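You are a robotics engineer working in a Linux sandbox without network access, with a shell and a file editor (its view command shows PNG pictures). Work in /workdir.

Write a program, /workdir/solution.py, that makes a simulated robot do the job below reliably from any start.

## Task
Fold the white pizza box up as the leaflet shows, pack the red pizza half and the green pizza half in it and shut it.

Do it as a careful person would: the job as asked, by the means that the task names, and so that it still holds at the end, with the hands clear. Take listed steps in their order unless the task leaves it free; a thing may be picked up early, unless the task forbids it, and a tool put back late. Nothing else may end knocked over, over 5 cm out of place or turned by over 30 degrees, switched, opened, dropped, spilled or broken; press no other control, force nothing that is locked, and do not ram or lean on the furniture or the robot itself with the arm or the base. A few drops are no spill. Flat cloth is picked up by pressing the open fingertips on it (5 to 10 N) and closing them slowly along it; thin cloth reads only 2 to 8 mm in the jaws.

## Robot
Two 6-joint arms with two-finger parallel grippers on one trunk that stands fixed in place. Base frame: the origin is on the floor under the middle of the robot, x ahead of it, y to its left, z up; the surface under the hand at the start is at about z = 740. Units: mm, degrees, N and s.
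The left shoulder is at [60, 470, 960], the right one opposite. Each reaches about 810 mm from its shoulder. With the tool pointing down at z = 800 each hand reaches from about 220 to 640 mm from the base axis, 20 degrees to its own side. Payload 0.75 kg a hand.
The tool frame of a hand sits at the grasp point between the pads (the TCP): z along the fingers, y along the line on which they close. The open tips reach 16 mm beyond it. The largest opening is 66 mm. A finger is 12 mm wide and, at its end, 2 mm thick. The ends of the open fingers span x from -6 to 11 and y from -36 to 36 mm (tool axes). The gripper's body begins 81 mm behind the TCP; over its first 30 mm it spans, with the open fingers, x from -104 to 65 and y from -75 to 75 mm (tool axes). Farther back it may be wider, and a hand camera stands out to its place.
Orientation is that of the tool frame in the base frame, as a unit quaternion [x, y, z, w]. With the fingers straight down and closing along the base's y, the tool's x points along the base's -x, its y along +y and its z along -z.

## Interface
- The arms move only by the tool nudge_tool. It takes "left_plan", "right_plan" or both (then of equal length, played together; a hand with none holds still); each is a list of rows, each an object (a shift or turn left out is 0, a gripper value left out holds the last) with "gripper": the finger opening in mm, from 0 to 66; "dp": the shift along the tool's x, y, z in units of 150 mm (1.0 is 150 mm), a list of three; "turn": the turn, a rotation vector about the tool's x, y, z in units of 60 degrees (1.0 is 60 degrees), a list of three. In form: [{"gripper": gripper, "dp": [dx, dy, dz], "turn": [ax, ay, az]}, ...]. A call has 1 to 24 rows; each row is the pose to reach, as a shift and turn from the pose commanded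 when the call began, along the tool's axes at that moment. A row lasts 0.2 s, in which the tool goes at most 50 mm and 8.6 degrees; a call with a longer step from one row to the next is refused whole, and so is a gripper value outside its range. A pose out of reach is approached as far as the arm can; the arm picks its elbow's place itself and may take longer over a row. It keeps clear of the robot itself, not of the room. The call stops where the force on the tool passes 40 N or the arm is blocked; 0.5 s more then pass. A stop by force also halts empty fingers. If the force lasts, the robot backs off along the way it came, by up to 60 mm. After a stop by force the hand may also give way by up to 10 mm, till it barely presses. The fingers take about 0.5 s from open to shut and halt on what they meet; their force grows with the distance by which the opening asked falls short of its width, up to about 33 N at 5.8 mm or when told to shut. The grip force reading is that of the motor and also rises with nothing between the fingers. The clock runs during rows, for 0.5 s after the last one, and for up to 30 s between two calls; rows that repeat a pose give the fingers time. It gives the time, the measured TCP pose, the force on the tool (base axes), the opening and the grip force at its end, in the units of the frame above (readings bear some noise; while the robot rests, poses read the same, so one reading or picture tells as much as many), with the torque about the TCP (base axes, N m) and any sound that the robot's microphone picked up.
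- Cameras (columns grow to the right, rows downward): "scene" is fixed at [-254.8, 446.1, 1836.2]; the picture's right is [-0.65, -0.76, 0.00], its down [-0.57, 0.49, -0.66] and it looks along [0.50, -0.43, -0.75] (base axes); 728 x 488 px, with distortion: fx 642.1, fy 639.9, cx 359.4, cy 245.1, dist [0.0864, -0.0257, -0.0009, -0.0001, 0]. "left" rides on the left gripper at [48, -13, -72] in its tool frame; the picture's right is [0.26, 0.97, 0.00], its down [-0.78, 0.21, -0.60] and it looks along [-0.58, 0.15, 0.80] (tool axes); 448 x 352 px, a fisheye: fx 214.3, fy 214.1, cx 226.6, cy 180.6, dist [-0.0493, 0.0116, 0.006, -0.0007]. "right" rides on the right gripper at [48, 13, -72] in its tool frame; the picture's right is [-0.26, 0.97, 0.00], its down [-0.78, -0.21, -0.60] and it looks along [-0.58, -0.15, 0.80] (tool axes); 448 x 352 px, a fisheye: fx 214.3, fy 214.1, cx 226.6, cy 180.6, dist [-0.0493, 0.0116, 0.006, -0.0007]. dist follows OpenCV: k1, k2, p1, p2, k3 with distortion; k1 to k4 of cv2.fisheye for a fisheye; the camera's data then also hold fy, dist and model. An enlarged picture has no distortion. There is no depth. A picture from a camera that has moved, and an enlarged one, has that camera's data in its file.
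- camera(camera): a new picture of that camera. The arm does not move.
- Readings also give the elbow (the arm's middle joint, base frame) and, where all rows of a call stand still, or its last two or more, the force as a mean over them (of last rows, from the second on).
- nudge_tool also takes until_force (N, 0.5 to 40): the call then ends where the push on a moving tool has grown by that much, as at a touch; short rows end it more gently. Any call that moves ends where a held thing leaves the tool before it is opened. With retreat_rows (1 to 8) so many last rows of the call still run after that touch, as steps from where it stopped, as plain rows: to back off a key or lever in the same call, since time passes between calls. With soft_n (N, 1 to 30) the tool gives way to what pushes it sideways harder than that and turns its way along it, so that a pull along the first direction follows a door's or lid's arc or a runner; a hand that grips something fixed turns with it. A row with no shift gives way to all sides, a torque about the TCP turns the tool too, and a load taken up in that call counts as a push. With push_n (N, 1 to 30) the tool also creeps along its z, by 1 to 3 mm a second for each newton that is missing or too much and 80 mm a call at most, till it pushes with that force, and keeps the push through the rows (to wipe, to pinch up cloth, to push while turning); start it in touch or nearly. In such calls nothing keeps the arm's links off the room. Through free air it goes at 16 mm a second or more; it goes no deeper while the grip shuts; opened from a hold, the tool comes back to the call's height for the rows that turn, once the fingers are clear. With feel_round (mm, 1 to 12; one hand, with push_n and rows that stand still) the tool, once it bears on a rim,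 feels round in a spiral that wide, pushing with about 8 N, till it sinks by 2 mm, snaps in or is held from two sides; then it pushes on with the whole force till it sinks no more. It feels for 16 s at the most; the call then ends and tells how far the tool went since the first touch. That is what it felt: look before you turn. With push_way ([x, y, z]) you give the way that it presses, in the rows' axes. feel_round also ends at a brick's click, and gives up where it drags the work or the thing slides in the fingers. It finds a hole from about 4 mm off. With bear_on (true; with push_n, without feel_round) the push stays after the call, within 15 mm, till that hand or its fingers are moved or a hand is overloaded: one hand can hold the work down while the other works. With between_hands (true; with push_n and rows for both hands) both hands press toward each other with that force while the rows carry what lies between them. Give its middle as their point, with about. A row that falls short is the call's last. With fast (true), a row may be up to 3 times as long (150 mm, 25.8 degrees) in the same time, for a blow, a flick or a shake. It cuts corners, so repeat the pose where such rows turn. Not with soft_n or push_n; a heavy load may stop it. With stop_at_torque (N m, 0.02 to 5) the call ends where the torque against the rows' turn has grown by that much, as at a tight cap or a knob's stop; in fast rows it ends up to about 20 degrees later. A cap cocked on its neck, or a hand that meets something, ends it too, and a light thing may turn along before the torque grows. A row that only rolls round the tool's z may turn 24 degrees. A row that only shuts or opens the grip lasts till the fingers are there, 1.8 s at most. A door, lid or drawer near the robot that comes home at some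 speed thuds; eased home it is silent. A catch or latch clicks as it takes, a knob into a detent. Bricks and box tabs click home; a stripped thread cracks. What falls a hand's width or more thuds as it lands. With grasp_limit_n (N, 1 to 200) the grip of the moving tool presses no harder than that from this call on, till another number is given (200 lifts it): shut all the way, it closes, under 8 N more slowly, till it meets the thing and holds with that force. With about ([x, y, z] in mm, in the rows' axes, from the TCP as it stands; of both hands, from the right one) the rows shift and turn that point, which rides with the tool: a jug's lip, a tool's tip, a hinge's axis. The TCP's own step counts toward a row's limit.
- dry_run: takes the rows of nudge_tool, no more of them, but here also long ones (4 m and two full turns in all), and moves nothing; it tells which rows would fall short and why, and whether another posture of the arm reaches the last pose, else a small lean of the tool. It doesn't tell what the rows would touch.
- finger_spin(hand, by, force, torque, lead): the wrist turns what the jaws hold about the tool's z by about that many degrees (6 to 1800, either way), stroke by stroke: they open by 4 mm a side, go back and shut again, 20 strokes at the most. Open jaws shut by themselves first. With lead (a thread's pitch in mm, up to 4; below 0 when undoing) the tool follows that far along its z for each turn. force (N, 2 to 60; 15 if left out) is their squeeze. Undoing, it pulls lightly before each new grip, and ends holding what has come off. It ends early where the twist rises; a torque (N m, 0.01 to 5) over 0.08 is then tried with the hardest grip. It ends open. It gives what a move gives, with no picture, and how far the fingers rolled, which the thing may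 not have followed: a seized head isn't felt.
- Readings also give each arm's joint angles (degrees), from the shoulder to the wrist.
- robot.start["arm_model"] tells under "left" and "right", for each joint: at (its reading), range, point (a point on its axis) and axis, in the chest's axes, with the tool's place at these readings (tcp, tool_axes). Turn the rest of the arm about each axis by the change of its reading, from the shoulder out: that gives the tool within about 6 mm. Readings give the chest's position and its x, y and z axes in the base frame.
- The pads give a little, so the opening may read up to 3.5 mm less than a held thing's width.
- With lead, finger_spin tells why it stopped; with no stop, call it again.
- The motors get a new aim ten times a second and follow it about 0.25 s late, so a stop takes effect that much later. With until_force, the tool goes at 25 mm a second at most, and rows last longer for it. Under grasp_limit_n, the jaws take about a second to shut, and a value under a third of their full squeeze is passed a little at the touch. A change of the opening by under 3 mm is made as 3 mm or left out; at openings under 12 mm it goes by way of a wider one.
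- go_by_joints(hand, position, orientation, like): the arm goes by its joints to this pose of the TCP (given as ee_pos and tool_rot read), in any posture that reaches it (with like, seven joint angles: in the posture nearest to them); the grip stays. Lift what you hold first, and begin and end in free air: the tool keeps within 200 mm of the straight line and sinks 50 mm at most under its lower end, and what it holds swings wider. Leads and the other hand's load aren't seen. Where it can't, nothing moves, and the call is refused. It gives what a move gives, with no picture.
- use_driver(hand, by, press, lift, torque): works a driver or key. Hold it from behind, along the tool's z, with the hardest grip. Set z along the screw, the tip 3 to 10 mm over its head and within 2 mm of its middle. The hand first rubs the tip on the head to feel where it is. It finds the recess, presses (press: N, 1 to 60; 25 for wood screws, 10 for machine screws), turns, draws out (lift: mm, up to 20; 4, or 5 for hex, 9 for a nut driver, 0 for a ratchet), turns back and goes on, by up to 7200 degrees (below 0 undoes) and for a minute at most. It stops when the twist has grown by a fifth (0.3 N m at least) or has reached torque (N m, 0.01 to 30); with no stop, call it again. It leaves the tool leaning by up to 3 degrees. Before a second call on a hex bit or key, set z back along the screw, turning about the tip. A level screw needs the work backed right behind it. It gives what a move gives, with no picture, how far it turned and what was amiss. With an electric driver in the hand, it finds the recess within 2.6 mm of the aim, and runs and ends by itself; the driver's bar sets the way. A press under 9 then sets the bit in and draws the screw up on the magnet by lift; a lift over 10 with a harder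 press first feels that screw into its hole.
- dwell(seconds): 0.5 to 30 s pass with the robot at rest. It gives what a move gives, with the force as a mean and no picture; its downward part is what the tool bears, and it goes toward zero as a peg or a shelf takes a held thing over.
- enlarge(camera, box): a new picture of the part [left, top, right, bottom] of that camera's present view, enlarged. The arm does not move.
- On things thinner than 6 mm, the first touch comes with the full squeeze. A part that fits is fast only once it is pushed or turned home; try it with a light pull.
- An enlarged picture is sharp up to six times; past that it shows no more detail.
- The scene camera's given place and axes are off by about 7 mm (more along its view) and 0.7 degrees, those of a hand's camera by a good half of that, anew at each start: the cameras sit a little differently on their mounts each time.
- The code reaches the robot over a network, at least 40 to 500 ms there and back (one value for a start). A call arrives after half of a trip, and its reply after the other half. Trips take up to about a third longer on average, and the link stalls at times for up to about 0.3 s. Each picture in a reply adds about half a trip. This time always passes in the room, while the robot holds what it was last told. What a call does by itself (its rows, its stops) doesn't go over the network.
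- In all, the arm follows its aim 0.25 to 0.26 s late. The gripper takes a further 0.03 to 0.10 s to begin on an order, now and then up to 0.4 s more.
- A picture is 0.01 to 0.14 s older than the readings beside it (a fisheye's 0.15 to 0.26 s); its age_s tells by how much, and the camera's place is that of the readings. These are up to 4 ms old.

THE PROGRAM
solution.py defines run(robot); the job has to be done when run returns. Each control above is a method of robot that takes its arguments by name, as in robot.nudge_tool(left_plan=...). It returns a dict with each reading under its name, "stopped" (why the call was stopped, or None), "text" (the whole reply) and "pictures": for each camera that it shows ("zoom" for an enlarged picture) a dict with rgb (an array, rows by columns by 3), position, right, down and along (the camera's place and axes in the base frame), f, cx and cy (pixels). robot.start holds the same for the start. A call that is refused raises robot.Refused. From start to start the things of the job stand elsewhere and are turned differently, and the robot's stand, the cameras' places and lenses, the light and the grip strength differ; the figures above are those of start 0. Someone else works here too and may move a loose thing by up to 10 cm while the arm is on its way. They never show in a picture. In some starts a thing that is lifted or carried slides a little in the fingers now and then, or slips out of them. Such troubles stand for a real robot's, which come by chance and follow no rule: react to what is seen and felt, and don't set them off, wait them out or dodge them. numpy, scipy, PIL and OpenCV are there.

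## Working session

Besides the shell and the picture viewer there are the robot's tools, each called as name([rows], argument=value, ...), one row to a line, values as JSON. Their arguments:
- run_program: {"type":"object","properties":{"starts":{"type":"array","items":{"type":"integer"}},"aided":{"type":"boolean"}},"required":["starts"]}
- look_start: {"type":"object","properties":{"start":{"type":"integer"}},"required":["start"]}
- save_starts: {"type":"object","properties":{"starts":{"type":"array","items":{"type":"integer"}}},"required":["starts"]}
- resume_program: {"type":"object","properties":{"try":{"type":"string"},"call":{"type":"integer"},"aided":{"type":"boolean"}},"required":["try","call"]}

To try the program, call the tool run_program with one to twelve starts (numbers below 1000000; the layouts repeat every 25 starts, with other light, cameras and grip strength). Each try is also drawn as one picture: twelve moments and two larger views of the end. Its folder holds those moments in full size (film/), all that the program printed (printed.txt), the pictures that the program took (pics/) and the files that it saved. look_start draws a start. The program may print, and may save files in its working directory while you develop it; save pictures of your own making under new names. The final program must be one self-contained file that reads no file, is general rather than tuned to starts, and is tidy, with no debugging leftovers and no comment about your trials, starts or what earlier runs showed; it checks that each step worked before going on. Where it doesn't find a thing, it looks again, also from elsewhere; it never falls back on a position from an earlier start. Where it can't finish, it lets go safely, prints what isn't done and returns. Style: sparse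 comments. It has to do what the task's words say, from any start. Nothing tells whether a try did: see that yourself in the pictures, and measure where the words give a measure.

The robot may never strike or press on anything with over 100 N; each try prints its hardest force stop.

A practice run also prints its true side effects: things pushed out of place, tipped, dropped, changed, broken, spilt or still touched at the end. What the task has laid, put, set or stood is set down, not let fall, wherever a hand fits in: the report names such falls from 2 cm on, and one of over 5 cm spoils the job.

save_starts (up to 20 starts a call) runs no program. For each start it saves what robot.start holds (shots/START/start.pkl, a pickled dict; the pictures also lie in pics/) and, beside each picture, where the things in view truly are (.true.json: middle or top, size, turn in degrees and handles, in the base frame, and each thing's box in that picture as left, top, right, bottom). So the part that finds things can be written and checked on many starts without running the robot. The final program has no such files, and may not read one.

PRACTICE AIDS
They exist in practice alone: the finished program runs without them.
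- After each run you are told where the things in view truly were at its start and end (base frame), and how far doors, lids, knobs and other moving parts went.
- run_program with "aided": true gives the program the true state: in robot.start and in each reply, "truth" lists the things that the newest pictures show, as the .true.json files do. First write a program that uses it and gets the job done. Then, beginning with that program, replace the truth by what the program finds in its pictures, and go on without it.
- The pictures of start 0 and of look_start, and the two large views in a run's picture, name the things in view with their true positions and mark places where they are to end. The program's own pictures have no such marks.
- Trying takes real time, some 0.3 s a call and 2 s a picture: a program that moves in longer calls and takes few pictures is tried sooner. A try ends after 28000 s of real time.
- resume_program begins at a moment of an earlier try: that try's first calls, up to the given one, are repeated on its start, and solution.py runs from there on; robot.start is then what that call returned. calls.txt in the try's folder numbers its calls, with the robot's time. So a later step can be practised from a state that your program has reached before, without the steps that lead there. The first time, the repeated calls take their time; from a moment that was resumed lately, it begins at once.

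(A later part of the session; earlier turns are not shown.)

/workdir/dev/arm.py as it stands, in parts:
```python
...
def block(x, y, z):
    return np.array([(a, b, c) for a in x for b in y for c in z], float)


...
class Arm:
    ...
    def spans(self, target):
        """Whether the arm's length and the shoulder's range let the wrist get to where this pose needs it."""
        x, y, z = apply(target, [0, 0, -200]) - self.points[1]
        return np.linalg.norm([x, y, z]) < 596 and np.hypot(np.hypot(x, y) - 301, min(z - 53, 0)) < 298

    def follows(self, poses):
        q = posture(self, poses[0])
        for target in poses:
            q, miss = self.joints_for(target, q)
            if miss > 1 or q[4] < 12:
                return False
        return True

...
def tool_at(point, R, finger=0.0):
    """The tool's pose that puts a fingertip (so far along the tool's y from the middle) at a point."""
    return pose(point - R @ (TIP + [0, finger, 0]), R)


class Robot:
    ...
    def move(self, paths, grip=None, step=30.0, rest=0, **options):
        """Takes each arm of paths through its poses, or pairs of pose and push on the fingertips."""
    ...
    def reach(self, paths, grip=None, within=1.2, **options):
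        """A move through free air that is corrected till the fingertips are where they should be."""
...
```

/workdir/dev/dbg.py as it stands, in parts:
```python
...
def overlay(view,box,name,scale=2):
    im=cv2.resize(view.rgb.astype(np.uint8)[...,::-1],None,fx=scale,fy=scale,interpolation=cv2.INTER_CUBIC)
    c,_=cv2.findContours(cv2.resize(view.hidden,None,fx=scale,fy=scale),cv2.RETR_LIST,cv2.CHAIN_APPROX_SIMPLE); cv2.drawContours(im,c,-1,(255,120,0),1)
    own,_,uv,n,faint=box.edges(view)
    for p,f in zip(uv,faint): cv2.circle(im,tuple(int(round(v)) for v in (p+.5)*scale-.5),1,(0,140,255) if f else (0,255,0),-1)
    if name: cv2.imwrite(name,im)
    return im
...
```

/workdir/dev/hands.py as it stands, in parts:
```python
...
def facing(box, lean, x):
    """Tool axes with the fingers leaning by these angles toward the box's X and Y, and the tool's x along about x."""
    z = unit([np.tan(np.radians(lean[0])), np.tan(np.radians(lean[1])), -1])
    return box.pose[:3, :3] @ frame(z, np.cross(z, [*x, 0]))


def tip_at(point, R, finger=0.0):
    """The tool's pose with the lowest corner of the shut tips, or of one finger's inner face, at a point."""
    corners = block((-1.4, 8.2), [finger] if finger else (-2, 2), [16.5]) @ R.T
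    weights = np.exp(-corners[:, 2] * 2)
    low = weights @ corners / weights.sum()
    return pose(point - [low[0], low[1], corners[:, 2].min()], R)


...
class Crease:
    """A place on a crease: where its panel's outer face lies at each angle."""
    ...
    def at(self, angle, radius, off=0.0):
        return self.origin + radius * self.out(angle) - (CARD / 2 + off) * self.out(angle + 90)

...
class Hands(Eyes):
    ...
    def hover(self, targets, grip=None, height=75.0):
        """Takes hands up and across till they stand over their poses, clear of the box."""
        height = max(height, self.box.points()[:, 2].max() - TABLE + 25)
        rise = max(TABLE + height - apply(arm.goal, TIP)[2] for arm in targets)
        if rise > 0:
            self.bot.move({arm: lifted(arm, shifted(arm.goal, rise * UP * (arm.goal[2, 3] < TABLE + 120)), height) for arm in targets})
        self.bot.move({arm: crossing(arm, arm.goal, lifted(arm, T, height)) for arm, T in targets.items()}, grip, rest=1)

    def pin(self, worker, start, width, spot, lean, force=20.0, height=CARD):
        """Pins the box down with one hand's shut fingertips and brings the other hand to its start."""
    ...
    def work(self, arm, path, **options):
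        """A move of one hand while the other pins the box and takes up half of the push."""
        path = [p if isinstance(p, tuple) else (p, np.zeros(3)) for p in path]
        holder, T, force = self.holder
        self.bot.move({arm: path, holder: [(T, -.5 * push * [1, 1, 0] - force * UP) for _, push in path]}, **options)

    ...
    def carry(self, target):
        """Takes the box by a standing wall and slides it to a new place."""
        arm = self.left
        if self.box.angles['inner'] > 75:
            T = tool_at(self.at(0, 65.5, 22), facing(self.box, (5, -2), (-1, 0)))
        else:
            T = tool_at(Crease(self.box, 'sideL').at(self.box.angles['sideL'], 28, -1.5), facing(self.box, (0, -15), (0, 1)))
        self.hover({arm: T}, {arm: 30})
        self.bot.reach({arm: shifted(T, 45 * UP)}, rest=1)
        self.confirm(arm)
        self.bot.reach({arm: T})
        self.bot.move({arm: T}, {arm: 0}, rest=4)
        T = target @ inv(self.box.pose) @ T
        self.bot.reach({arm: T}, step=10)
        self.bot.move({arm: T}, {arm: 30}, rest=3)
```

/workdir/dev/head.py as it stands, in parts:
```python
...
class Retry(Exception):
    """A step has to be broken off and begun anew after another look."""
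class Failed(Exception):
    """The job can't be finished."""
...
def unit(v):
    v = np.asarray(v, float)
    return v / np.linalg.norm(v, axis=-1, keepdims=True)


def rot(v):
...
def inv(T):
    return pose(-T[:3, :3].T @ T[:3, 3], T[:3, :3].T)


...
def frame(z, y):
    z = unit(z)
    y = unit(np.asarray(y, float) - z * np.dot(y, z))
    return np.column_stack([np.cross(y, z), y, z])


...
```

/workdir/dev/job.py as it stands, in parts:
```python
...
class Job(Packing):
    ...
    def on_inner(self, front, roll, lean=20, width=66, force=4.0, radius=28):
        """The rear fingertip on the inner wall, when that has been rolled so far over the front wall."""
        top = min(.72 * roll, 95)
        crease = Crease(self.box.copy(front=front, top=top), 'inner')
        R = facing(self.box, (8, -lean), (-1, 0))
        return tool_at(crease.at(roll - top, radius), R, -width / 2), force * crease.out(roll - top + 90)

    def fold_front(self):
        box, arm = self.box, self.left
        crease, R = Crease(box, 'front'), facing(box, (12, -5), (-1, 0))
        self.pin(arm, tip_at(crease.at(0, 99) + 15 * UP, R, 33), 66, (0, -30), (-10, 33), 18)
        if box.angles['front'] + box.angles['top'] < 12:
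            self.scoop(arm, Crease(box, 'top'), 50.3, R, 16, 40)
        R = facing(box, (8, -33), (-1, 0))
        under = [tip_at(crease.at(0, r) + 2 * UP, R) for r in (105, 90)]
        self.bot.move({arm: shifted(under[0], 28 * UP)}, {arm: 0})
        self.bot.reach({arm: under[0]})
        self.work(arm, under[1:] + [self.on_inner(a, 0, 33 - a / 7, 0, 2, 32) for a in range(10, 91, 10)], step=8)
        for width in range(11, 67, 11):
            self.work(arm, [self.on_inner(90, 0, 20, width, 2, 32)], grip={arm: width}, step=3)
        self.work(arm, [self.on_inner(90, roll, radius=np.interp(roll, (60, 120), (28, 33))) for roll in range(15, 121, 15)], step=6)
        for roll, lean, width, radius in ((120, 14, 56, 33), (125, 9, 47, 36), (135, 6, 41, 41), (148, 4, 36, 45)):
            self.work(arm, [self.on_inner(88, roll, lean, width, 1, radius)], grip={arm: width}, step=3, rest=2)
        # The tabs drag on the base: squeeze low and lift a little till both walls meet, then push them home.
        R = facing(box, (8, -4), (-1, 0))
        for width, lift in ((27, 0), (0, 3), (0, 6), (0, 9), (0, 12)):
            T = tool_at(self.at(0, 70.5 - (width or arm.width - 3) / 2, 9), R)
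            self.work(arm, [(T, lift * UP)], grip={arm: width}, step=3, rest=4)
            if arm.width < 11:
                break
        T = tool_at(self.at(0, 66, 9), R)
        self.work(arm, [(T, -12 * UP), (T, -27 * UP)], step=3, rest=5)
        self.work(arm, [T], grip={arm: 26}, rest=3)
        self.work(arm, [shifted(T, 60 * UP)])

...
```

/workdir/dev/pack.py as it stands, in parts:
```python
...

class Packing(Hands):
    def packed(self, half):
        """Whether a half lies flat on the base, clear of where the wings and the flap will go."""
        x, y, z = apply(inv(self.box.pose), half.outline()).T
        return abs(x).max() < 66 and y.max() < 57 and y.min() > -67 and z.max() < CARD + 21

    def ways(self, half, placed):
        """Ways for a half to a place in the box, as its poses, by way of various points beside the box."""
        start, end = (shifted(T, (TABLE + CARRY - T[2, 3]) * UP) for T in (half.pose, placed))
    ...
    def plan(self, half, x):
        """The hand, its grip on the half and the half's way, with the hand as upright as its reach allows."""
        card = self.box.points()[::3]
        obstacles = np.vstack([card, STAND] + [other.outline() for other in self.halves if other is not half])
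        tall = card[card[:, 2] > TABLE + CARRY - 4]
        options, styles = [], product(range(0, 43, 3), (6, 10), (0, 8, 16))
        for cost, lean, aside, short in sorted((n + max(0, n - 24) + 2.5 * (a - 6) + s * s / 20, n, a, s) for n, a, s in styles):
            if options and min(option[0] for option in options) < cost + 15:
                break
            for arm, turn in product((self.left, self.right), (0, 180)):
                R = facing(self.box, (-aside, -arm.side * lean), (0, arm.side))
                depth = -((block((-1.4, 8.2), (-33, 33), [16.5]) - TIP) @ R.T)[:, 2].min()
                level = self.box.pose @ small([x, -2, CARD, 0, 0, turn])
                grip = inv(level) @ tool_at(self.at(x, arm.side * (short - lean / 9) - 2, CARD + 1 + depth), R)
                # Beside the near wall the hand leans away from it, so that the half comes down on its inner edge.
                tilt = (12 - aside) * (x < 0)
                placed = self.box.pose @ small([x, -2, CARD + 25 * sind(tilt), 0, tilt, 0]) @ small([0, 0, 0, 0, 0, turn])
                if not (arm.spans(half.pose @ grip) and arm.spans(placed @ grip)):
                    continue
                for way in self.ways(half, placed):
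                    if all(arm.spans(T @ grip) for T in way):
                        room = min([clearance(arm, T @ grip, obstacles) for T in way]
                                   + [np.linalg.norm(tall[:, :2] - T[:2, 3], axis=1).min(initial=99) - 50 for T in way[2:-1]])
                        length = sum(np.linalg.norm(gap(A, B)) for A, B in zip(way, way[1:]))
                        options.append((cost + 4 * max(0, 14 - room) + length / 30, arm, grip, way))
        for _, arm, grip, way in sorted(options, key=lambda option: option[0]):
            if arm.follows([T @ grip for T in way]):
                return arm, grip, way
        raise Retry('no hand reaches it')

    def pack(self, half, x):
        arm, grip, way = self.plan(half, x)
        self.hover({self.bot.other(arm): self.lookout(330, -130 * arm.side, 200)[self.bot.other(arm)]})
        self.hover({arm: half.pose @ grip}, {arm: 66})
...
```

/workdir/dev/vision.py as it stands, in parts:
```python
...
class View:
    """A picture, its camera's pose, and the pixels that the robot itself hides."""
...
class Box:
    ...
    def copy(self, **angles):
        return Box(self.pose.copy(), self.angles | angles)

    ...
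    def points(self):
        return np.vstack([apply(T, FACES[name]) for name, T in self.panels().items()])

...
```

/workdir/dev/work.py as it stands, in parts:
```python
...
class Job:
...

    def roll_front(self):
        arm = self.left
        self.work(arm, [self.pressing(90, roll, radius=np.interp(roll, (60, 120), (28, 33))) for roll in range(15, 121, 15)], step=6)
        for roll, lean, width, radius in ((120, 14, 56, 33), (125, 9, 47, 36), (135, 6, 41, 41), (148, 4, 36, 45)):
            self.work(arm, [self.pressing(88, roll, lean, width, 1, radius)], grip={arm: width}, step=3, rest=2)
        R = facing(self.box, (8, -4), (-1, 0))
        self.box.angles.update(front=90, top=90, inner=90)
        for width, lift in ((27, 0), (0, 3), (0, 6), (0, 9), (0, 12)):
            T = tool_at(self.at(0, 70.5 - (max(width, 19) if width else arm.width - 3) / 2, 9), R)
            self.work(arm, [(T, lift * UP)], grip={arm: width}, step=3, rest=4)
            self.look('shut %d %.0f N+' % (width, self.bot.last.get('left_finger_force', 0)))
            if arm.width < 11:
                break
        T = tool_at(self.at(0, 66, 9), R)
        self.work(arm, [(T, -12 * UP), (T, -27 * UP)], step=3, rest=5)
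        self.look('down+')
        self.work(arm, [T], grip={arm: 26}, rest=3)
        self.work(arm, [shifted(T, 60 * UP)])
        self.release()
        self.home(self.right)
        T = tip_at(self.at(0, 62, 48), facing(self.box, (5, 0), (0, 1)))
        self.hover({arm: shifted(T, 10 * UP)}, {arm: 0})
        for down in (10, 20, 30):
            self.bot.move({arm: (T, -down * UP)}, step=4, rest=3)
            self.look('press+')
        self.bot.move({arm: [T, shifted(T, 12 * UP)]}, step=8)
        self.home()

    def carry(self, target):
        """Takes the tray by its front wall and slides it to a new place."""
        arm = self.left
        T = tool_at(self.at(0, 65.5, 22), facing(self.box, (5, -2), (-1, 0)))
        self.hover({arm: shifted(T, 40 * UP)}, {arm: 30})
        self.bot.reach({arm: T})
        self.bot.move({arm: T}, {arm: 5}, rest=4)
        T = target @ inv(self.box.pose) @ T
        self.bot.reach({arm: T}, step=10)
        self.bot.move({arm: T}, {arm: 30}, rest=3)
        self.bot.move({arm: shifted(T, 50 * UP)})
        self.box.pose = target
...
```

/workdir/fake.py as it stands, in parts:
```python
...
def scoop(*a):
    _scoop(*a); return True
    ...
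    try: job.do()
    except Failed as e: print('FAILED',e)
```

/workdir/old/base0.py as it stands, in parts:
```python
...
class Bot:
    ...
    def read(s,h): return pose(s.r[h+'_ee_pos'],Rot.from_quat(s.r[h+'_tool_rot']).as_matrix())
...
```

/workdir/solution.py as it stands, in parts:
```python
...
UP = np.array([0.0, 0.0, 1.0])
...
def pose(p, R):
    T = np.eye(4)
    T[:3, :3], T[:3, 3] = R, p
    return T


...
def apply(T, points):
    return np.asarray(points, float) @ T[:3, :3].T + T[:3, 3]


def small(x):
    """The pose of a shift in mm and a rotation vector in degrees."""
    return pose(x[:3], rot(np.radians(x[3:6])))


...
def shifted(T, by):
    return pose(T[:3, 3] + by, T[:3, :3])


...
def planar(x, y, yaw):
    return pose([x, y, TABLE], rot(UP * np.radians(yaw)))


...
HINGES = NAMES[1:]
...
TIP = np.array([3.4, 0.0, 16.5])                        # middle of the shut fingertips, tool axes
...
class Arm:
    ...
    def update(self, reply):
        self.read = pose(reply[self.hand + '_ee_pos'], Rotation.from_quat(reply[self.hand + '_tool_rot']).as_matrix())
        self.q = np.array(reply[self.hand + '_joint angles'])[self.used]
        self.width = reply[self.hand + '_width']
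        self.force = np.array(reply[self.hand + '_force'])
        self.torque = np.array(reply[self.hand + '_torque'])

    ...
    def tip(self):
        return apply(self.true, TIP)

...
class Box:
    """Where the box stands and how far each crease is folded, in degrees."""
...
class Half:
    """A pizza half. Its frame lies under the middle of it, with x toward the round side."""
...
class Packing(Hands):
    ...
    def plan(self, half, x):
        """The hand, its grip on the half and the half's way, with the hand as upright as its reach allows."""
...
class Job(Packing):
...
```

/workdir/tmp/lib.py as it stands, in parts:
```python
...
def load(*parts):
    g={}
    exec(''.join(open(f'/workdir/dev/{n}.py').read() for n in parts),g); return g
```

resume_program(try="061_start103", call=249, aided=true)

```text
start 103: the program ran to its end; ended at 523 s after 2 calls; force stops 0; side effects: pizza box is still touched; pizza box inner is still touched; pizza box left back ear is still touched; picture: runs/063_start103/film.png
truly, at the start (base frame, mm): white pizza box middle [410.0, -54.0, 741.0], turned -148.0 degrees; red pizza half middle [601.0, 150.0, 756.0], turned 96.0 degrees; white pizza box inside top [411.0, -56.0, 743.0], turned -148.0 degrees; green pizza half middle [610.0, 60.0, 756.0], turned -84.0 degrees; white pizza box right side middle [326.0, -106.0, 741.0], turned to -0.0 degrees (shut 90.0, open 0.0); white pizza box right back ear middle [374.0, -184.0, 741.0], turned to 0.0 degrees (shut 90.0, open 0.0); white pizza box inner wall middle [335.0, 68.0, 741.0], turned to 0.0 degrees (shut 90.0, open 0.0); white pizza box wall top middle [349.0, 46.0, 741.0], turned to -0.0 degrees (shut 90.0, open 0.0); white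 pizza box right front ear middle [277.0, -26.0, 741.0], turned to -0.0 degrees (shut 90.0, open 0.0); white pizza box front wall middle [362.0, 24.0, 741.0], turned to -0.0 degrees (shut 90.0, open 0.0); white pizza box back wall middle [459.0, -132.0, 741.0], turned to -0.0 degrees (shut 90.0, open 0.0); white pizza box left front ear middle [445.0, 78.0, 741.0], turned to -0.0 degrees (shut 90.0, open 0.0); white pizza box right lid wing middle [430.0, -255.0, 741.0], turned to 0.0 degrees (shut 90.0, open 0.0); white pizza box lid middle [504.0, -206.0, 741.0], turned to -0.0 degrees (shut 90.0, open 0.0); white pizza box left side middle [495.0, -2.0, 741.0], turned to -0.0 degrees (shut 90.0, open 0.0); white pizza box left back ear middle [542.0, -80.0, 741.0], turned to 0.0 degrees (shut 90.0, open 0.0)
truly, at the end (base frame, mm): white pizza box middle [372.0, 28.0, 741.0], turned -180.0 degrees; red pizza half middle [601.0, 150.0, 756.0], turned 96.0 degrees; white pizza box inside top [372.0, 27.0, 743.0], turned -180.0 degrees; green pizza half middle [610.0, 60.0, 756.0], turned -84.0 degrees; white pizza box inner wall middle [372.0, 104.0, 810.0], turned to 36.7 degrees (shut 90.0, open 0.0); white pizza box back wall middle [372.0, -64.0, 742.0], turned to 0.0 degrees (shut 90.0, open 0.0); white pizza box wall top middle [372.0, 114.0, 787.0], turned to 12.9 degrees (shut 90.0, open 0.0); white pizza box right back ear middle [320.0, -37.0, 765.0], turned to 91.4 degrees (shut 90.0, open 0.0); white pizza box left back ear middle [423.0, -38.0, 764.0], turned to 88.3 degrees (shut 90.0, open 0.0); white pizza box front wall middle [372.0, 106.0, 763.0], turned to 68.5 degrees (shut 90.0, open 0.0); white pizza box right side middle [294.0, 28.0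, 764.0], turned to 87.2 degrees (shut 90.0, open 0.0); white pizza box left side middle [448.0, 28.0, 764.0], turned to 90.2 degrees (shut 90.0, open 0.0); white pizza box right front ear middle [323.0, 93.0, 765.0], turned to 92.5 degrees (shut 90.0, open 0.0); white pizza box left front ear middle [420.0, 94.0, 764.0], turned to 90.5 degrees (shut 90.0, open 0.0); white pizza box lid middle [372.0, -150.0, 742.0], turned to -0.0 degrees (shut 90.0, open 0.0); white pizza box right lid wing middle [283.0, -153.0, 742.0], turned to 0.1 degrees (shut 90.0, open 0.0)
truly, parts that move: white pizza box right side turns from 90 (shut) to 0 (open) degrees: -0 at the start, -0 to 87.2 on the way, 87.2 at the end; white pizza box right back ear turns from 90 (shut) to 0 (open) degrees: 0 at the start, 0 to 91.4 on the way, 91.4 at the end; white pizza box inner wall turns from 90 (shut) to 0 (open) degrees: 0 at the start, 0 to 43.9 on the way, 36.7 at the end; white pizza box wall top turns from 90 (shut) to 0 (open) degrees: -0 at the start, -0 to 17.5 on the way, 12.9 at the end; white pizza box right front ear turns from 90 (shut) to 0 (open) degrees: -0 at the start, -0 to 92.5 on the way, 92.5 at the end; white pizza box front wall turns from 90 (shut) to 0 (open) degrees: -0 at the start, -0 to 68.5 on the way, 68.5 at the end; white pizza box back wall turns from 90 (shut) to 0 (open) degrees: -0 at the start, -0 to -0 on the way, 0 at the end; white pizza box left front ear turns from 90 (shut) to 0 (open) degrees: -0 at the start, -0 to 90.5 on the way, 90.5 at the end
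372 28 0 front=68 top=13 inner=37 sideL=90 sideR=87 fearL=90 fearR=92 bearL=88 bearR=91
```

```bash
cd /workdir
cat tmp/lib.py; cat > tmp/t_reach.py <<'E'
import sys,types,pickle,time; sys.path.insert(0,'/workdir/tmp')
g={}; exec(compile(open('/workdir/solution.py').read(),'solution.py','exec'),g); globals().update(g)
s=pickle.load(open('/workdir/shots/10/start.pkl','rb')); job=Job(types.SimpleNamespace(start=s))
job.box=Box(planar(330,10,0),dict.fromkeys(HINGES,91)|dict(back=40,lid=5,flap=55))
red=Half('red',job.box.pose@small([35,-2,3,0,0,0]))
for x,y in ((648,-81),(656,-76),(670,-76),(620,0),(640,0),(603,-25)):
    row=[]
    for yaw in (60,70,80,90,100,110,120):
        h=Half('green',shifted(planar(x,y,yaw),8*UP)); job.halves=[red,h]; t=time.time()
        try:
            arm,grip,way=job.plan(h,-37)[:3]; row.append('%s%2.0f/%2.0f/%2.0f'%(arm.hand[0],np.degrees(np.arccos(-grip[2,2])),np.degrees(np.arcsin(abs(grip[2,1]))),abs(apply(grip,TIP)[1])))
        except Retry: row.append('    -    ')
    print(x,y,*row)
E
./mk; python3 tmp/t_reach.py
```

```text
import sys,pickle,glob,json,time
def load(*parts):
    g={}
    exec(''.join(open(f'/workdir/dev/{n}.py').read() for n in parts),g); return g
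648 -81     -         -     r40/10/12 r31/10/13 r33/ 6/ 4 r33/ 6/ 4 r33/ 6/ 4
656 -76     -         -         -     r37/10/12 r40/10/ 4 r39/ 6/ 4 r39/ 6/ 4
670 -76     -         -         -         -     r43/10/ 3 r37/10/12 r42/ 6/ 3
620 0 l39/ 6/12 l42/ 6/11     -         -         -     r42/ 6/11 r39/ 6/12
640 0     -         -         -         -         -         -         -    
603 -25 l42/ 6/11 l43/10/11     -     r37/10/ 4 r34/10/ 4 r33/ 6/ 4 r33/ 6/ 4
```

```bash
cd /workdir && python3 - <<'E'
s=open('dev/job.py').read()
old=s[s.index("    def fold_front(self):"):s.index("        # The tabs drag on the base")]
new='''    def roll_front(self):
        """Raises the front wall and rolls the inner wall over it, till both stand between the open fingers."""
        box, arm = self.box, self.left
        crease, flat = Crease(box, 'front'), box.angles['front'] + box.angles['top'] + box.angles['inner'] < 12
        R, steep = facing(box, (8, -33), (-1, 0)), facing(box, (12, -5), (-1, 0))
        under = [tip_at(crease.at(0, r) + 2 * UP, R) for r in (105, 90)]
        start = tip_at(crease.at(0, 99) + 15 * UP, steep, 33) if flat else shifted(under[0], 28 * UP)
        self.pin(arm, start, 66 * flat, (0, -30), (-10, 33), 18)
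        if flat:
            if not any(self.scoop(arm, Crease(box, 'top'), 50.3, steep, 16, 33) for _ in range(3)):
                raise Retry('the edge did not come up')
            self.bot.move({arm: shifted(under[0], 28 * UP)}, {arm: 0})
        self.bot.reach({arm: under[0]})
        self.work(arm, under[1:] + [self.on_inner(a, 0, 33 - a / 9, 0, 2, 33 - a / 7.5) for a in range(10, 91, 10)], step=8)
        for width in range(11, 67, 11):
            self.work(arm, [self.on_inner(90, 0, 23, width, 3, 21)], grip={arm: width}, step=3)
        self.work(arm, [self.on_inner(90, roll, 23 - roll / 40, radius=np.interp(roll, (45, 120), (21, 33)))
                        for roll in range(15, 121, 15)], step=6)
        for roll, lean, width, radius in ((120, 14, 56, 33), (125, 9, 47, 36), (135, 6, 41, 41)):
            self.work(arm, [self.on_inner(88, roll, lean, width, 1, radius)], grip={arm: width}, step=3, rest=2)

    def catch_front(self):
        """Does the same for a front wall that has sprung back with the inner wall already curled."""
        box, arm = self.box, self.left

        def behind(angle, radius, lean, width):
            return tool_at(Crease(box, 'front').at(angle, radius), facing(box, (8, -lean), (-1, 0)), width / 2)

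        start = tool_at(self.at(0, 126, 8), facing(box, (8, -30), (-1, 0)), 33)
        self.pin(arm, shifted(start, 45 * UP), 66, (0, -45), (-10, 33), 18)
        self.work(arm, [start] + [behind(a, 38, 30, 66) for a in range(20, 91, 10)], step=6)
        for radius, lean, width in ((38, 30, 56), (38, 30, 47), (30, 22, 41), (20, 12, 38)):
            self.work(arm, [behind(89, radius, lean, width)], grip={arm: width}, step=3, rest=2)

    def fold_front(self):
        box, arm = self.box, self.left
        (self.catch_front if box.angles['top'] + box.angles['inner'] > 65 else self.roll_front)()
        self.work(arm, [self.on_inner(88, 148, 4, 36, 1, 45)], grip={arm: 36}, step=3, rest=2)
'''
s=s.replace(old,new)
s=s.replace('''        T = tool_at(self.at(0, 66, 9), R)
        self.work(arm, [(T, -12 * UP), (T, -27 * UP)], step=3, rest=5)
''','''        T = tool_at(self.at(0, 66, 9), R)
        if 6 < arm.width < 13:
            self.work(arm, [(T, -12 * UP), (T, -27 * UP)], step=3, rest=5)
''')
open('dev/job.py','w').write(s)

s=open('dev/hands.py').read()
s=s.replace("""            T = tool_at(Crease(self.box, 'sideL').at(self.box.angles['sideL'], 28, -1.5), facing(self.box, (0, -15), (0, 1)))
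        self.hover({arm: T}, {arm: 30})
        self.bot.reach({arm: shifted(T, 45 * UP)}, rest=1)
""","""            angle = self.box.angles['sideL']
            T = tool_at(Crease(self.box, 'sideL').at(angle, 28, -1.5), facing(self.box, (angle - 90, -15), (0, 1)))
        self.hover({arm: T}, {arm: 30})
        self.bot.reach({arm: shifted(T, 45 * UP)}, rest=1)
""")
open('dev/hands.py','w').write(s)

s=open('dev/pack.py').read()
s=s.replace("""                depth = -((block((-1.4, 8.2), (-33, 33), [16.5]) - TIP) @ R.T)[:, 2].min()
""","").replace("CARD + 1 + depth), R)","CARD + dip(R)), R)")
s=s.replace('''class Packing(Hands):''','''def dip(R):
    """How far the lowest corner of the open fingers lies under the middle between their tips."""
    return -((block((-1.4, 8.2), (-33, 33), [16.5]) - TIP) @ R.T)[:, 2].min()


class Packing(Hands):''')
s=s.replace("""        raise Retry('no hand reaches it')

    def pack(self, half, x):
        arm, grip, way = self.plan(half, x)
""","""
    def plan_nearer(self, half):
        \"\"\"A slanting grip and a short way that bring a half which lies too far off into better reach.\"\"\"
        styles = product(range(20, 47, 2), (0, 6, 12), (0, 9, 18), (self.left, self.right))
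        for lean, aside, twist, arm in sorted(styles, key=lambda style: np.dot(style[:3], (1, 1.5, 1.5))):
            out = unit((half.pose[:3, 3] - arm.points[1]) * [1, 1, 0])
            axis = half.pose[:3, 1] * np.sign(half.pose[:3, 1] @ out)
            off = np.degrees(np.arcsin(np.cross(axis, out)[2]))
            turn = rot(UP * np.radians(np.clip(off, -twist, twist)))
            across = np.cross(UP, turn @ axis)
            z = np.tan(np.radians(lean)) * turn @ axis + np.tan(np.radians(aside)) * np.sign(off) * across - UP
            R = frame(z, np.cross(z, -turn @ axis))
            middle = apply(half.pose, [-25, 0, dip(R)]) + 25 * turn @ half.pose[:3, 0] - 5 * axis
            grip = inv(half.pose) @ tool_at(middle, R)
            end = pose(half.pose[:3, 3] - [32, 0, 0], rot(UP * np.radians(np.clip(off, -20, 20))) @ half.pose[:3, :3])
            way = [half.pose, shifted(half.pose, 12 * UP), shifted(end, 12 * UP), end]
            if all(arm.spans(T @ grip) for T in way) and arm.follows([T @ grip for T in way]):
                return arm, grip, way
        raise Failed(f'no hand reaches the {half.name} half')

    def pack(self, half, x):
        arm, grip, way = self.plan(half, x) or self.plan_nearer(half)
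""")
open('dev/pack.py','w').write(s)
s=open('tmp/t_reach.py').read()
s=s.replace("arm,grip,way=job.plan(h,-37)[:3]; row.append('%s","P=job.plan(h,-37); arm,grip,way=P or job.plan_nearer(h); row.append(('' if P else '*' if job.plan(Half('green',way[-1]),-37) else '?')+'%s").replace("except Retry","except Failed")
s=s.replace("job.halves=[red,h]","job.halves=[red]")
open('tmp/t_reach.py','w').write(s)
E
./mk; time python3 tmp/t_reach.py; python3 fake.py 5 | cut -c1-150
```

```text
648 -81 *r41/12/13 *r41/12/ 9 r40/10/12 r40/10/ 4 r34/10/ 4 r33/ 6/ 4 r33/ 6/ 4
656 -76     -     *r37/12/13 *r37/12/ 9 r37/10/12 r40/10/ 4 r39/ 6/ 4 r39/ 6/ 4
670 -76     -         -     *r42/ 6/13 *r44/ 6/ 9 r42/ 6/11 r37/10/12 r42/ 6/ 3
620 0 l39/ 6/12 l42/ 6/11 *l47/12/ 1 *r47/12/ 9 *r44/ 6/ 9 r42/ 6/11 r42/ 6/11
640 0     -         -         -         -     *r47/12/13     -         -    
603 -25 l42/ 6/11 *l47/12/ 5 *r33/12/ 9 r37/10/ 4 r34/10/ 4 r31/10/ 5 r31/10/ 5
layout 5
   plan red left lean 34 grip [0.  4.3 8.3] side 10 via [131.    8.   48.5] 0.1s
   plan green right lean 25 grip [ 0.  -5.3  5.4] side 6 via [115.5 -36.5 -41.5] 0.1s
real	0m18.050s
user	0m17.955s
sys	0m0.090s
```

```bash
cd /workdir
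./mk @054_start103/32 "STOP='top'"
```

```text
054_start103 call 266 clock 568.8 [['266', '570.0', 's', 'camera']]
```

resume_program(try="054_start103", call=266, aided=true)

```text
start 103: the program ran to its end; ended at 660 s after 44 calls; force stops 1, the hardest at 60 N; side effects: none; picture: runs/064_start103/film.png
truly, at the start (base frame, mm): white pizza box middle [410.0, -54.0, 741.0], turned -148.0 degrees; red pizza half middle [601.0, 150.0, 756.0], turned 96.0 degrees; white pizza box inside top [411.0, -56.0, 743.0], turned -148.0 degrees; green pizza half middle [610.0, 60.0, 756.0], turned -84.0 degrees; white pizza box right side middle [326.0, -106.0, 741.0], turned to -0.0 degrees (shut 90.0, open 0.0); white pizza box right back ear middle [374.0, -184.0, 741.0], turned to 0.0 degrees (shut 90.0, open 0.0); white pizza box inner wall middle [335.0, 68.0, 741.0], turned to 0.0 degrees (shut 90.0, open 0.0); white pizza box wall top middle [349.0, 46.0, 741.0], turned to -0.0 degrees (shut 90.0, open 0.0); white pizza box right front ear middle [277.0, -26.0, 741.0], turned to -0.0 degrees (shut 90.0, open 0.0); white pizza box front wall middle [362.0, 24.0, 741.0], turned to -0.0 degrees (shut 90.0, open 0.0); white pizza box back wall middle [459.0, -132.0, 741.0], turned to -0.0 degrees (shut 90.0, open 0.0); white pizza box left front ear middle [445.0, 78.0, 741.0], turned to -0.0 degrees (shut 90.0, open 0.0); white pizza box right lid wing middle [430.0, -255.0, 741.0], turned to 0.0 degrees (shut 90.0, open 0.0); white pizza box lid middle [504.0, -206.0, 741.0], turned to -0.0 degrees (shut 90.0, open 0.0); white pizza box left side middle [495.0, -2.0, 741.0], turned to -0.0 degrees (shut 90.0, open 0.0); white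 pizza box left back ear middle [542.0, -80.0, 741.0], turned to 0.0 degrees (shut 90.0, open 0.0)
truly, at the end (base frame, mm): white pizza box middle [366.0, 30.0, 742.0], turned -179.0 degrees; red pizza half middle [601.0, 150.0, 756.0], turned 96.0 degrees; white pizza box inside top [366.0, 29.0, 743.0], turned -179.0 degrees; green pizza half middle [610.0, 60.0, 756.0], turned -84.0 degrees; white pizza box wall top middle [364.0, 96.0, 786.0], turned to 91.3 degrees (shut 90.0, open 0.0); white pizza box front wall middle [364.0, 100.0, 764.0], turned to 89.4 degrees (shut 90.0, open 0.0); white pizza box inner wall middle [364.0, 93.0, 764.0], turned to 87.8 degrees (shut 90.0, open 0.0); white pizza box right front ear middle [316.0, 95.0, 764.0], turned to 89.6 degrees (shut 90.0, open 0.0); white pizza box lid middle [370.0, -148.0, 741.0], turned to 0.0 degrees (shut 90.0, open 0.0); white pizza box right back ear middle [316.0, -37.0, 764.0], turned to 89.5 degrees (shut 90.0, open 0.0); white pizza box right lid wing middle [281.0, -153.0, 742.0], turned to 0.1 degrees (shut 90.0, open 0.0); white pizza box right side middle [289.0, 29.0, 764.0], turned to 90.1 degrees (shut 90.0, open 0.0); white pizza box lid flap middle [372.0, -230.0, 742.0], turned to 0.0 degrees (shut 90.0, open 0.0); white pizza box back wall middle [368.0, -61.0, 742.0], turned to -0.0 degrees (shut 90.0, open 0.0); white pizza box left back ear middle [418.0, -34.0, 764.0], turned to 89.4 degrees (shut 90.0, open 0.0); white pizza box left side middle [442.0, 32.0, 764.0], turned to 90.5 degrees (shut 90.0, open 0.0)
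truly, parts that move: white pizza box right side turns from 90 (shut) to 0 (open) degrees: -0 at the start, -0 to 90.1 on the way, 90.1 at the end; white pizza box right back ear turns from 90 (shut) to 0 (open) degrees: 0 at the start, 0 to 89.6 on the way, 89.5 at the end; white pizza box inner wall turns from 90 (shut) to 0 (open) degrees: 0 at the start, 0 to 109.2 on the way, 87.8 at the end; white pizza box wall top turns from 90 (shut) to 0 (open) degrees: -0 at the start, -0 to 97.5 on the way, 91.3 at the end; white pizza box right front ear turns from 90 (shut) to 0 (open) degrees: -0 at the start, -0 to 92.7 on the way, 89.6 at the end; white pizza box front wall turns from 90 (shut) to 0 (open) degrees: -0 at the start, -0 to 90.6 on the way, 89.4 at the end; white pizza box back wall turns from 90 (shut) to 0 (open) degrees: -0 at the start, -0 to 1.3 on the way, -0 at the end; white pizza box left front ear turns from 90 (shut) to 0 (open) degrees: -0 at the start, -0 to 91.3 on the way, 89.6 at the end
   stop 286 fold_front:1204 row 3 (left hand): the held thing left the tool; the co
   stop 290 fold_front:1210 row 2 (left hand): the force on the tool passed its lim
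front: stopped in row 2 (left hand): the force on the tool passed its limit at 60 N (the readings are from after the stop); the commanded pose is now the measured one
35 front | 366 29 1 front=90 top=80 inner=99
   heard: click, click
37 top | 366 29 1 top=91 inner=88
! 366 29 1 front=89 top=91 inner=88 sideL=90 sideR=90 fearL=90 fearR=90 bearL=89 bearR=90
```

```bash
cd /workdir && python3 tmp/log.py 064 front 276-292 -l | cut -c1-190
```

```text
276 pin:887        | l tip -1 96 70 err -1 -1 1 P 0 0 0 F -5 4 2 w66 || 0 0 
277 pin:887        | l tip -0 95 70 err -0 -2 1 P 0 0 0 F 0 -1 4 w66 || 0 0 
279 catch_front:1192
280 catch_front:1192 | l tip 1 44 56 err 1 3 0 P 0 0 0 F -5 8 2 w66 || 0 0 front=86 fearL=91 fearR=93
281 catch_front:1194 | l tip 2 48 53 err 2 1 -1 P 0 0 0 F 3 -3 -1 w56 || -0 -1 
282 catch_front:1194 | l tip 2 52 52 err 2 1 1 P 0 0 0 F 6 -6 -3 w48 || -0 -1 
283 catch_front:1194 | l tip 3 54 41 err 3 2 2 P 0 0 0 F -5 8 3 w42 || -0 -1 front=84
284 catch_front:1194 | l tip 5 53 28 err 5 1 3 P 0 0 0 F -4 8 4 w38 || -0 -1 inner=61 top=65
285 fold_front:1199 | l tip 2 54 11 err 2 -1 2 P 0 1 -1 F -4 6 3 w37 || -0 -1 inner=71 top=70 fearL=89 fearR=89
286 fold_front:1204 stopped in row 3 (left hand): the held thing left the tool; 
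287 fold_front:1204 | l tip 2 58 8 err 2 1 -1 P 0 0 0 F 6 -6 -2 w26 || 0 0 inner=86 front=88
288 fold_front:1204 | l tip 2 65 8 err 2 6 -1 P 0 0 3 F 4 -2 -0 w9 || -0 -1 front=90 inner=109
289 fold_front:1209 | l tip 2 65 6 err 2 -1 -3 P 0 0 -27 F 2 -2 29 w9 || -0 -1 inner=102 top=78
290 fold_front:1210 | l tip 1 70 3 err 0 0 0 P 0 0 0 F 3 -4 -2 w20 || -0 -1 inner=99 top=80 stops so far: 1, the hardest at 60 N stopped in row 2 (left hand): the force on the tool passed i
291 hover:875      | l tip 0 69 76 err -1 -1 -5 P 0 0 0 F 0 0 -5 w18 || 0 1  stops so far: 1, the hardest at 60 N
292 hover:876      | l tip -14 80 191 err -1 -0 -4 P 0 0 0 F 1 -2 -3 w18 || 0 1  stops so far: 1, the hardest at 60 N
```

```bash
cd /workdir && python3 - <<'E'
s=open('dev/job.py').read()
s=s.replace("""            self.work(arm, [(T, -12 * UP), (T, -27 * UP)], step=3, rest=5)
""","""            self.work(arm, [(T, -12 * UP), (T, -25 * UP)], step=3, rest=5)
        self.work(arm, [T], rest=1)
""")
open('dev/job.py','w').write(s)
E
cat > tmp/data.py <<'E'
"""Offline access to recorded looks."""
import sys,pickle,glob,time,types
g={}; exec(compile(''.join(open(f'/workdir/dev/{n}.py').read() for n in 'head model arm vision find pizza cal eyes hands pack job dbg'.split()),'sol','exec'),g); globals().update({k:v for k,v in g.items() if k[:2]!='__'})
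def views_of(d):
    out=[]
    for s in d['views']:
        v=View(s['data'],None,s['slack']); v.pose,v.hidden=s['pose'].copy(),s['hidden']; out.append(v)
    return out
def records(run,kinds=None):
    for f in sorted(glob.glob(f'/workdir/runs/{run}*/d_*.pkl')):
        d=pickle.load(open(f,'rb')); d['file']=f.split('/')[-2][:3]+'_'+f.split('/')[-2][9:]+'/'+f[-7:-4]
        if kinds is None or any(d['kind'].startswith(k) for k in kinds): yield d
E
cat > tmp/show.py <<'E'
import sys; sys.path.insert(0,'/workdir/tmp')
from data import *
run,ns=sys.argv[1],[int(a) for a in sys.argv[2:] if a.isdigit()]
ims=[]
for d in records(run):
    if int(d['file'][-3:]) in ns:
        for v in views_of(d):
            im=overlay(v,Box(*d['truth']),None,1) if '-o' in sys.argv else np.ascontiguousarray(v.rgb.astype(np.uint8)[...,::-1])
            cv2.putText(im,d['file'][-3:]+d['kind'],(5,15),0,.5,(0,255,255),1); ims.append(im)
while len(ims)%4: ims.append(ims[0]*0)
cv2.imwrite('/workdir/tmp/m.png',np.vstack([np.hstack(ims[i:i+4]) for i in range(0,len(ims),4)]))
E
python3 tmp/show.py 061_start122 21 35 51 56 72 77 85 88
```

```text
(no output)
```

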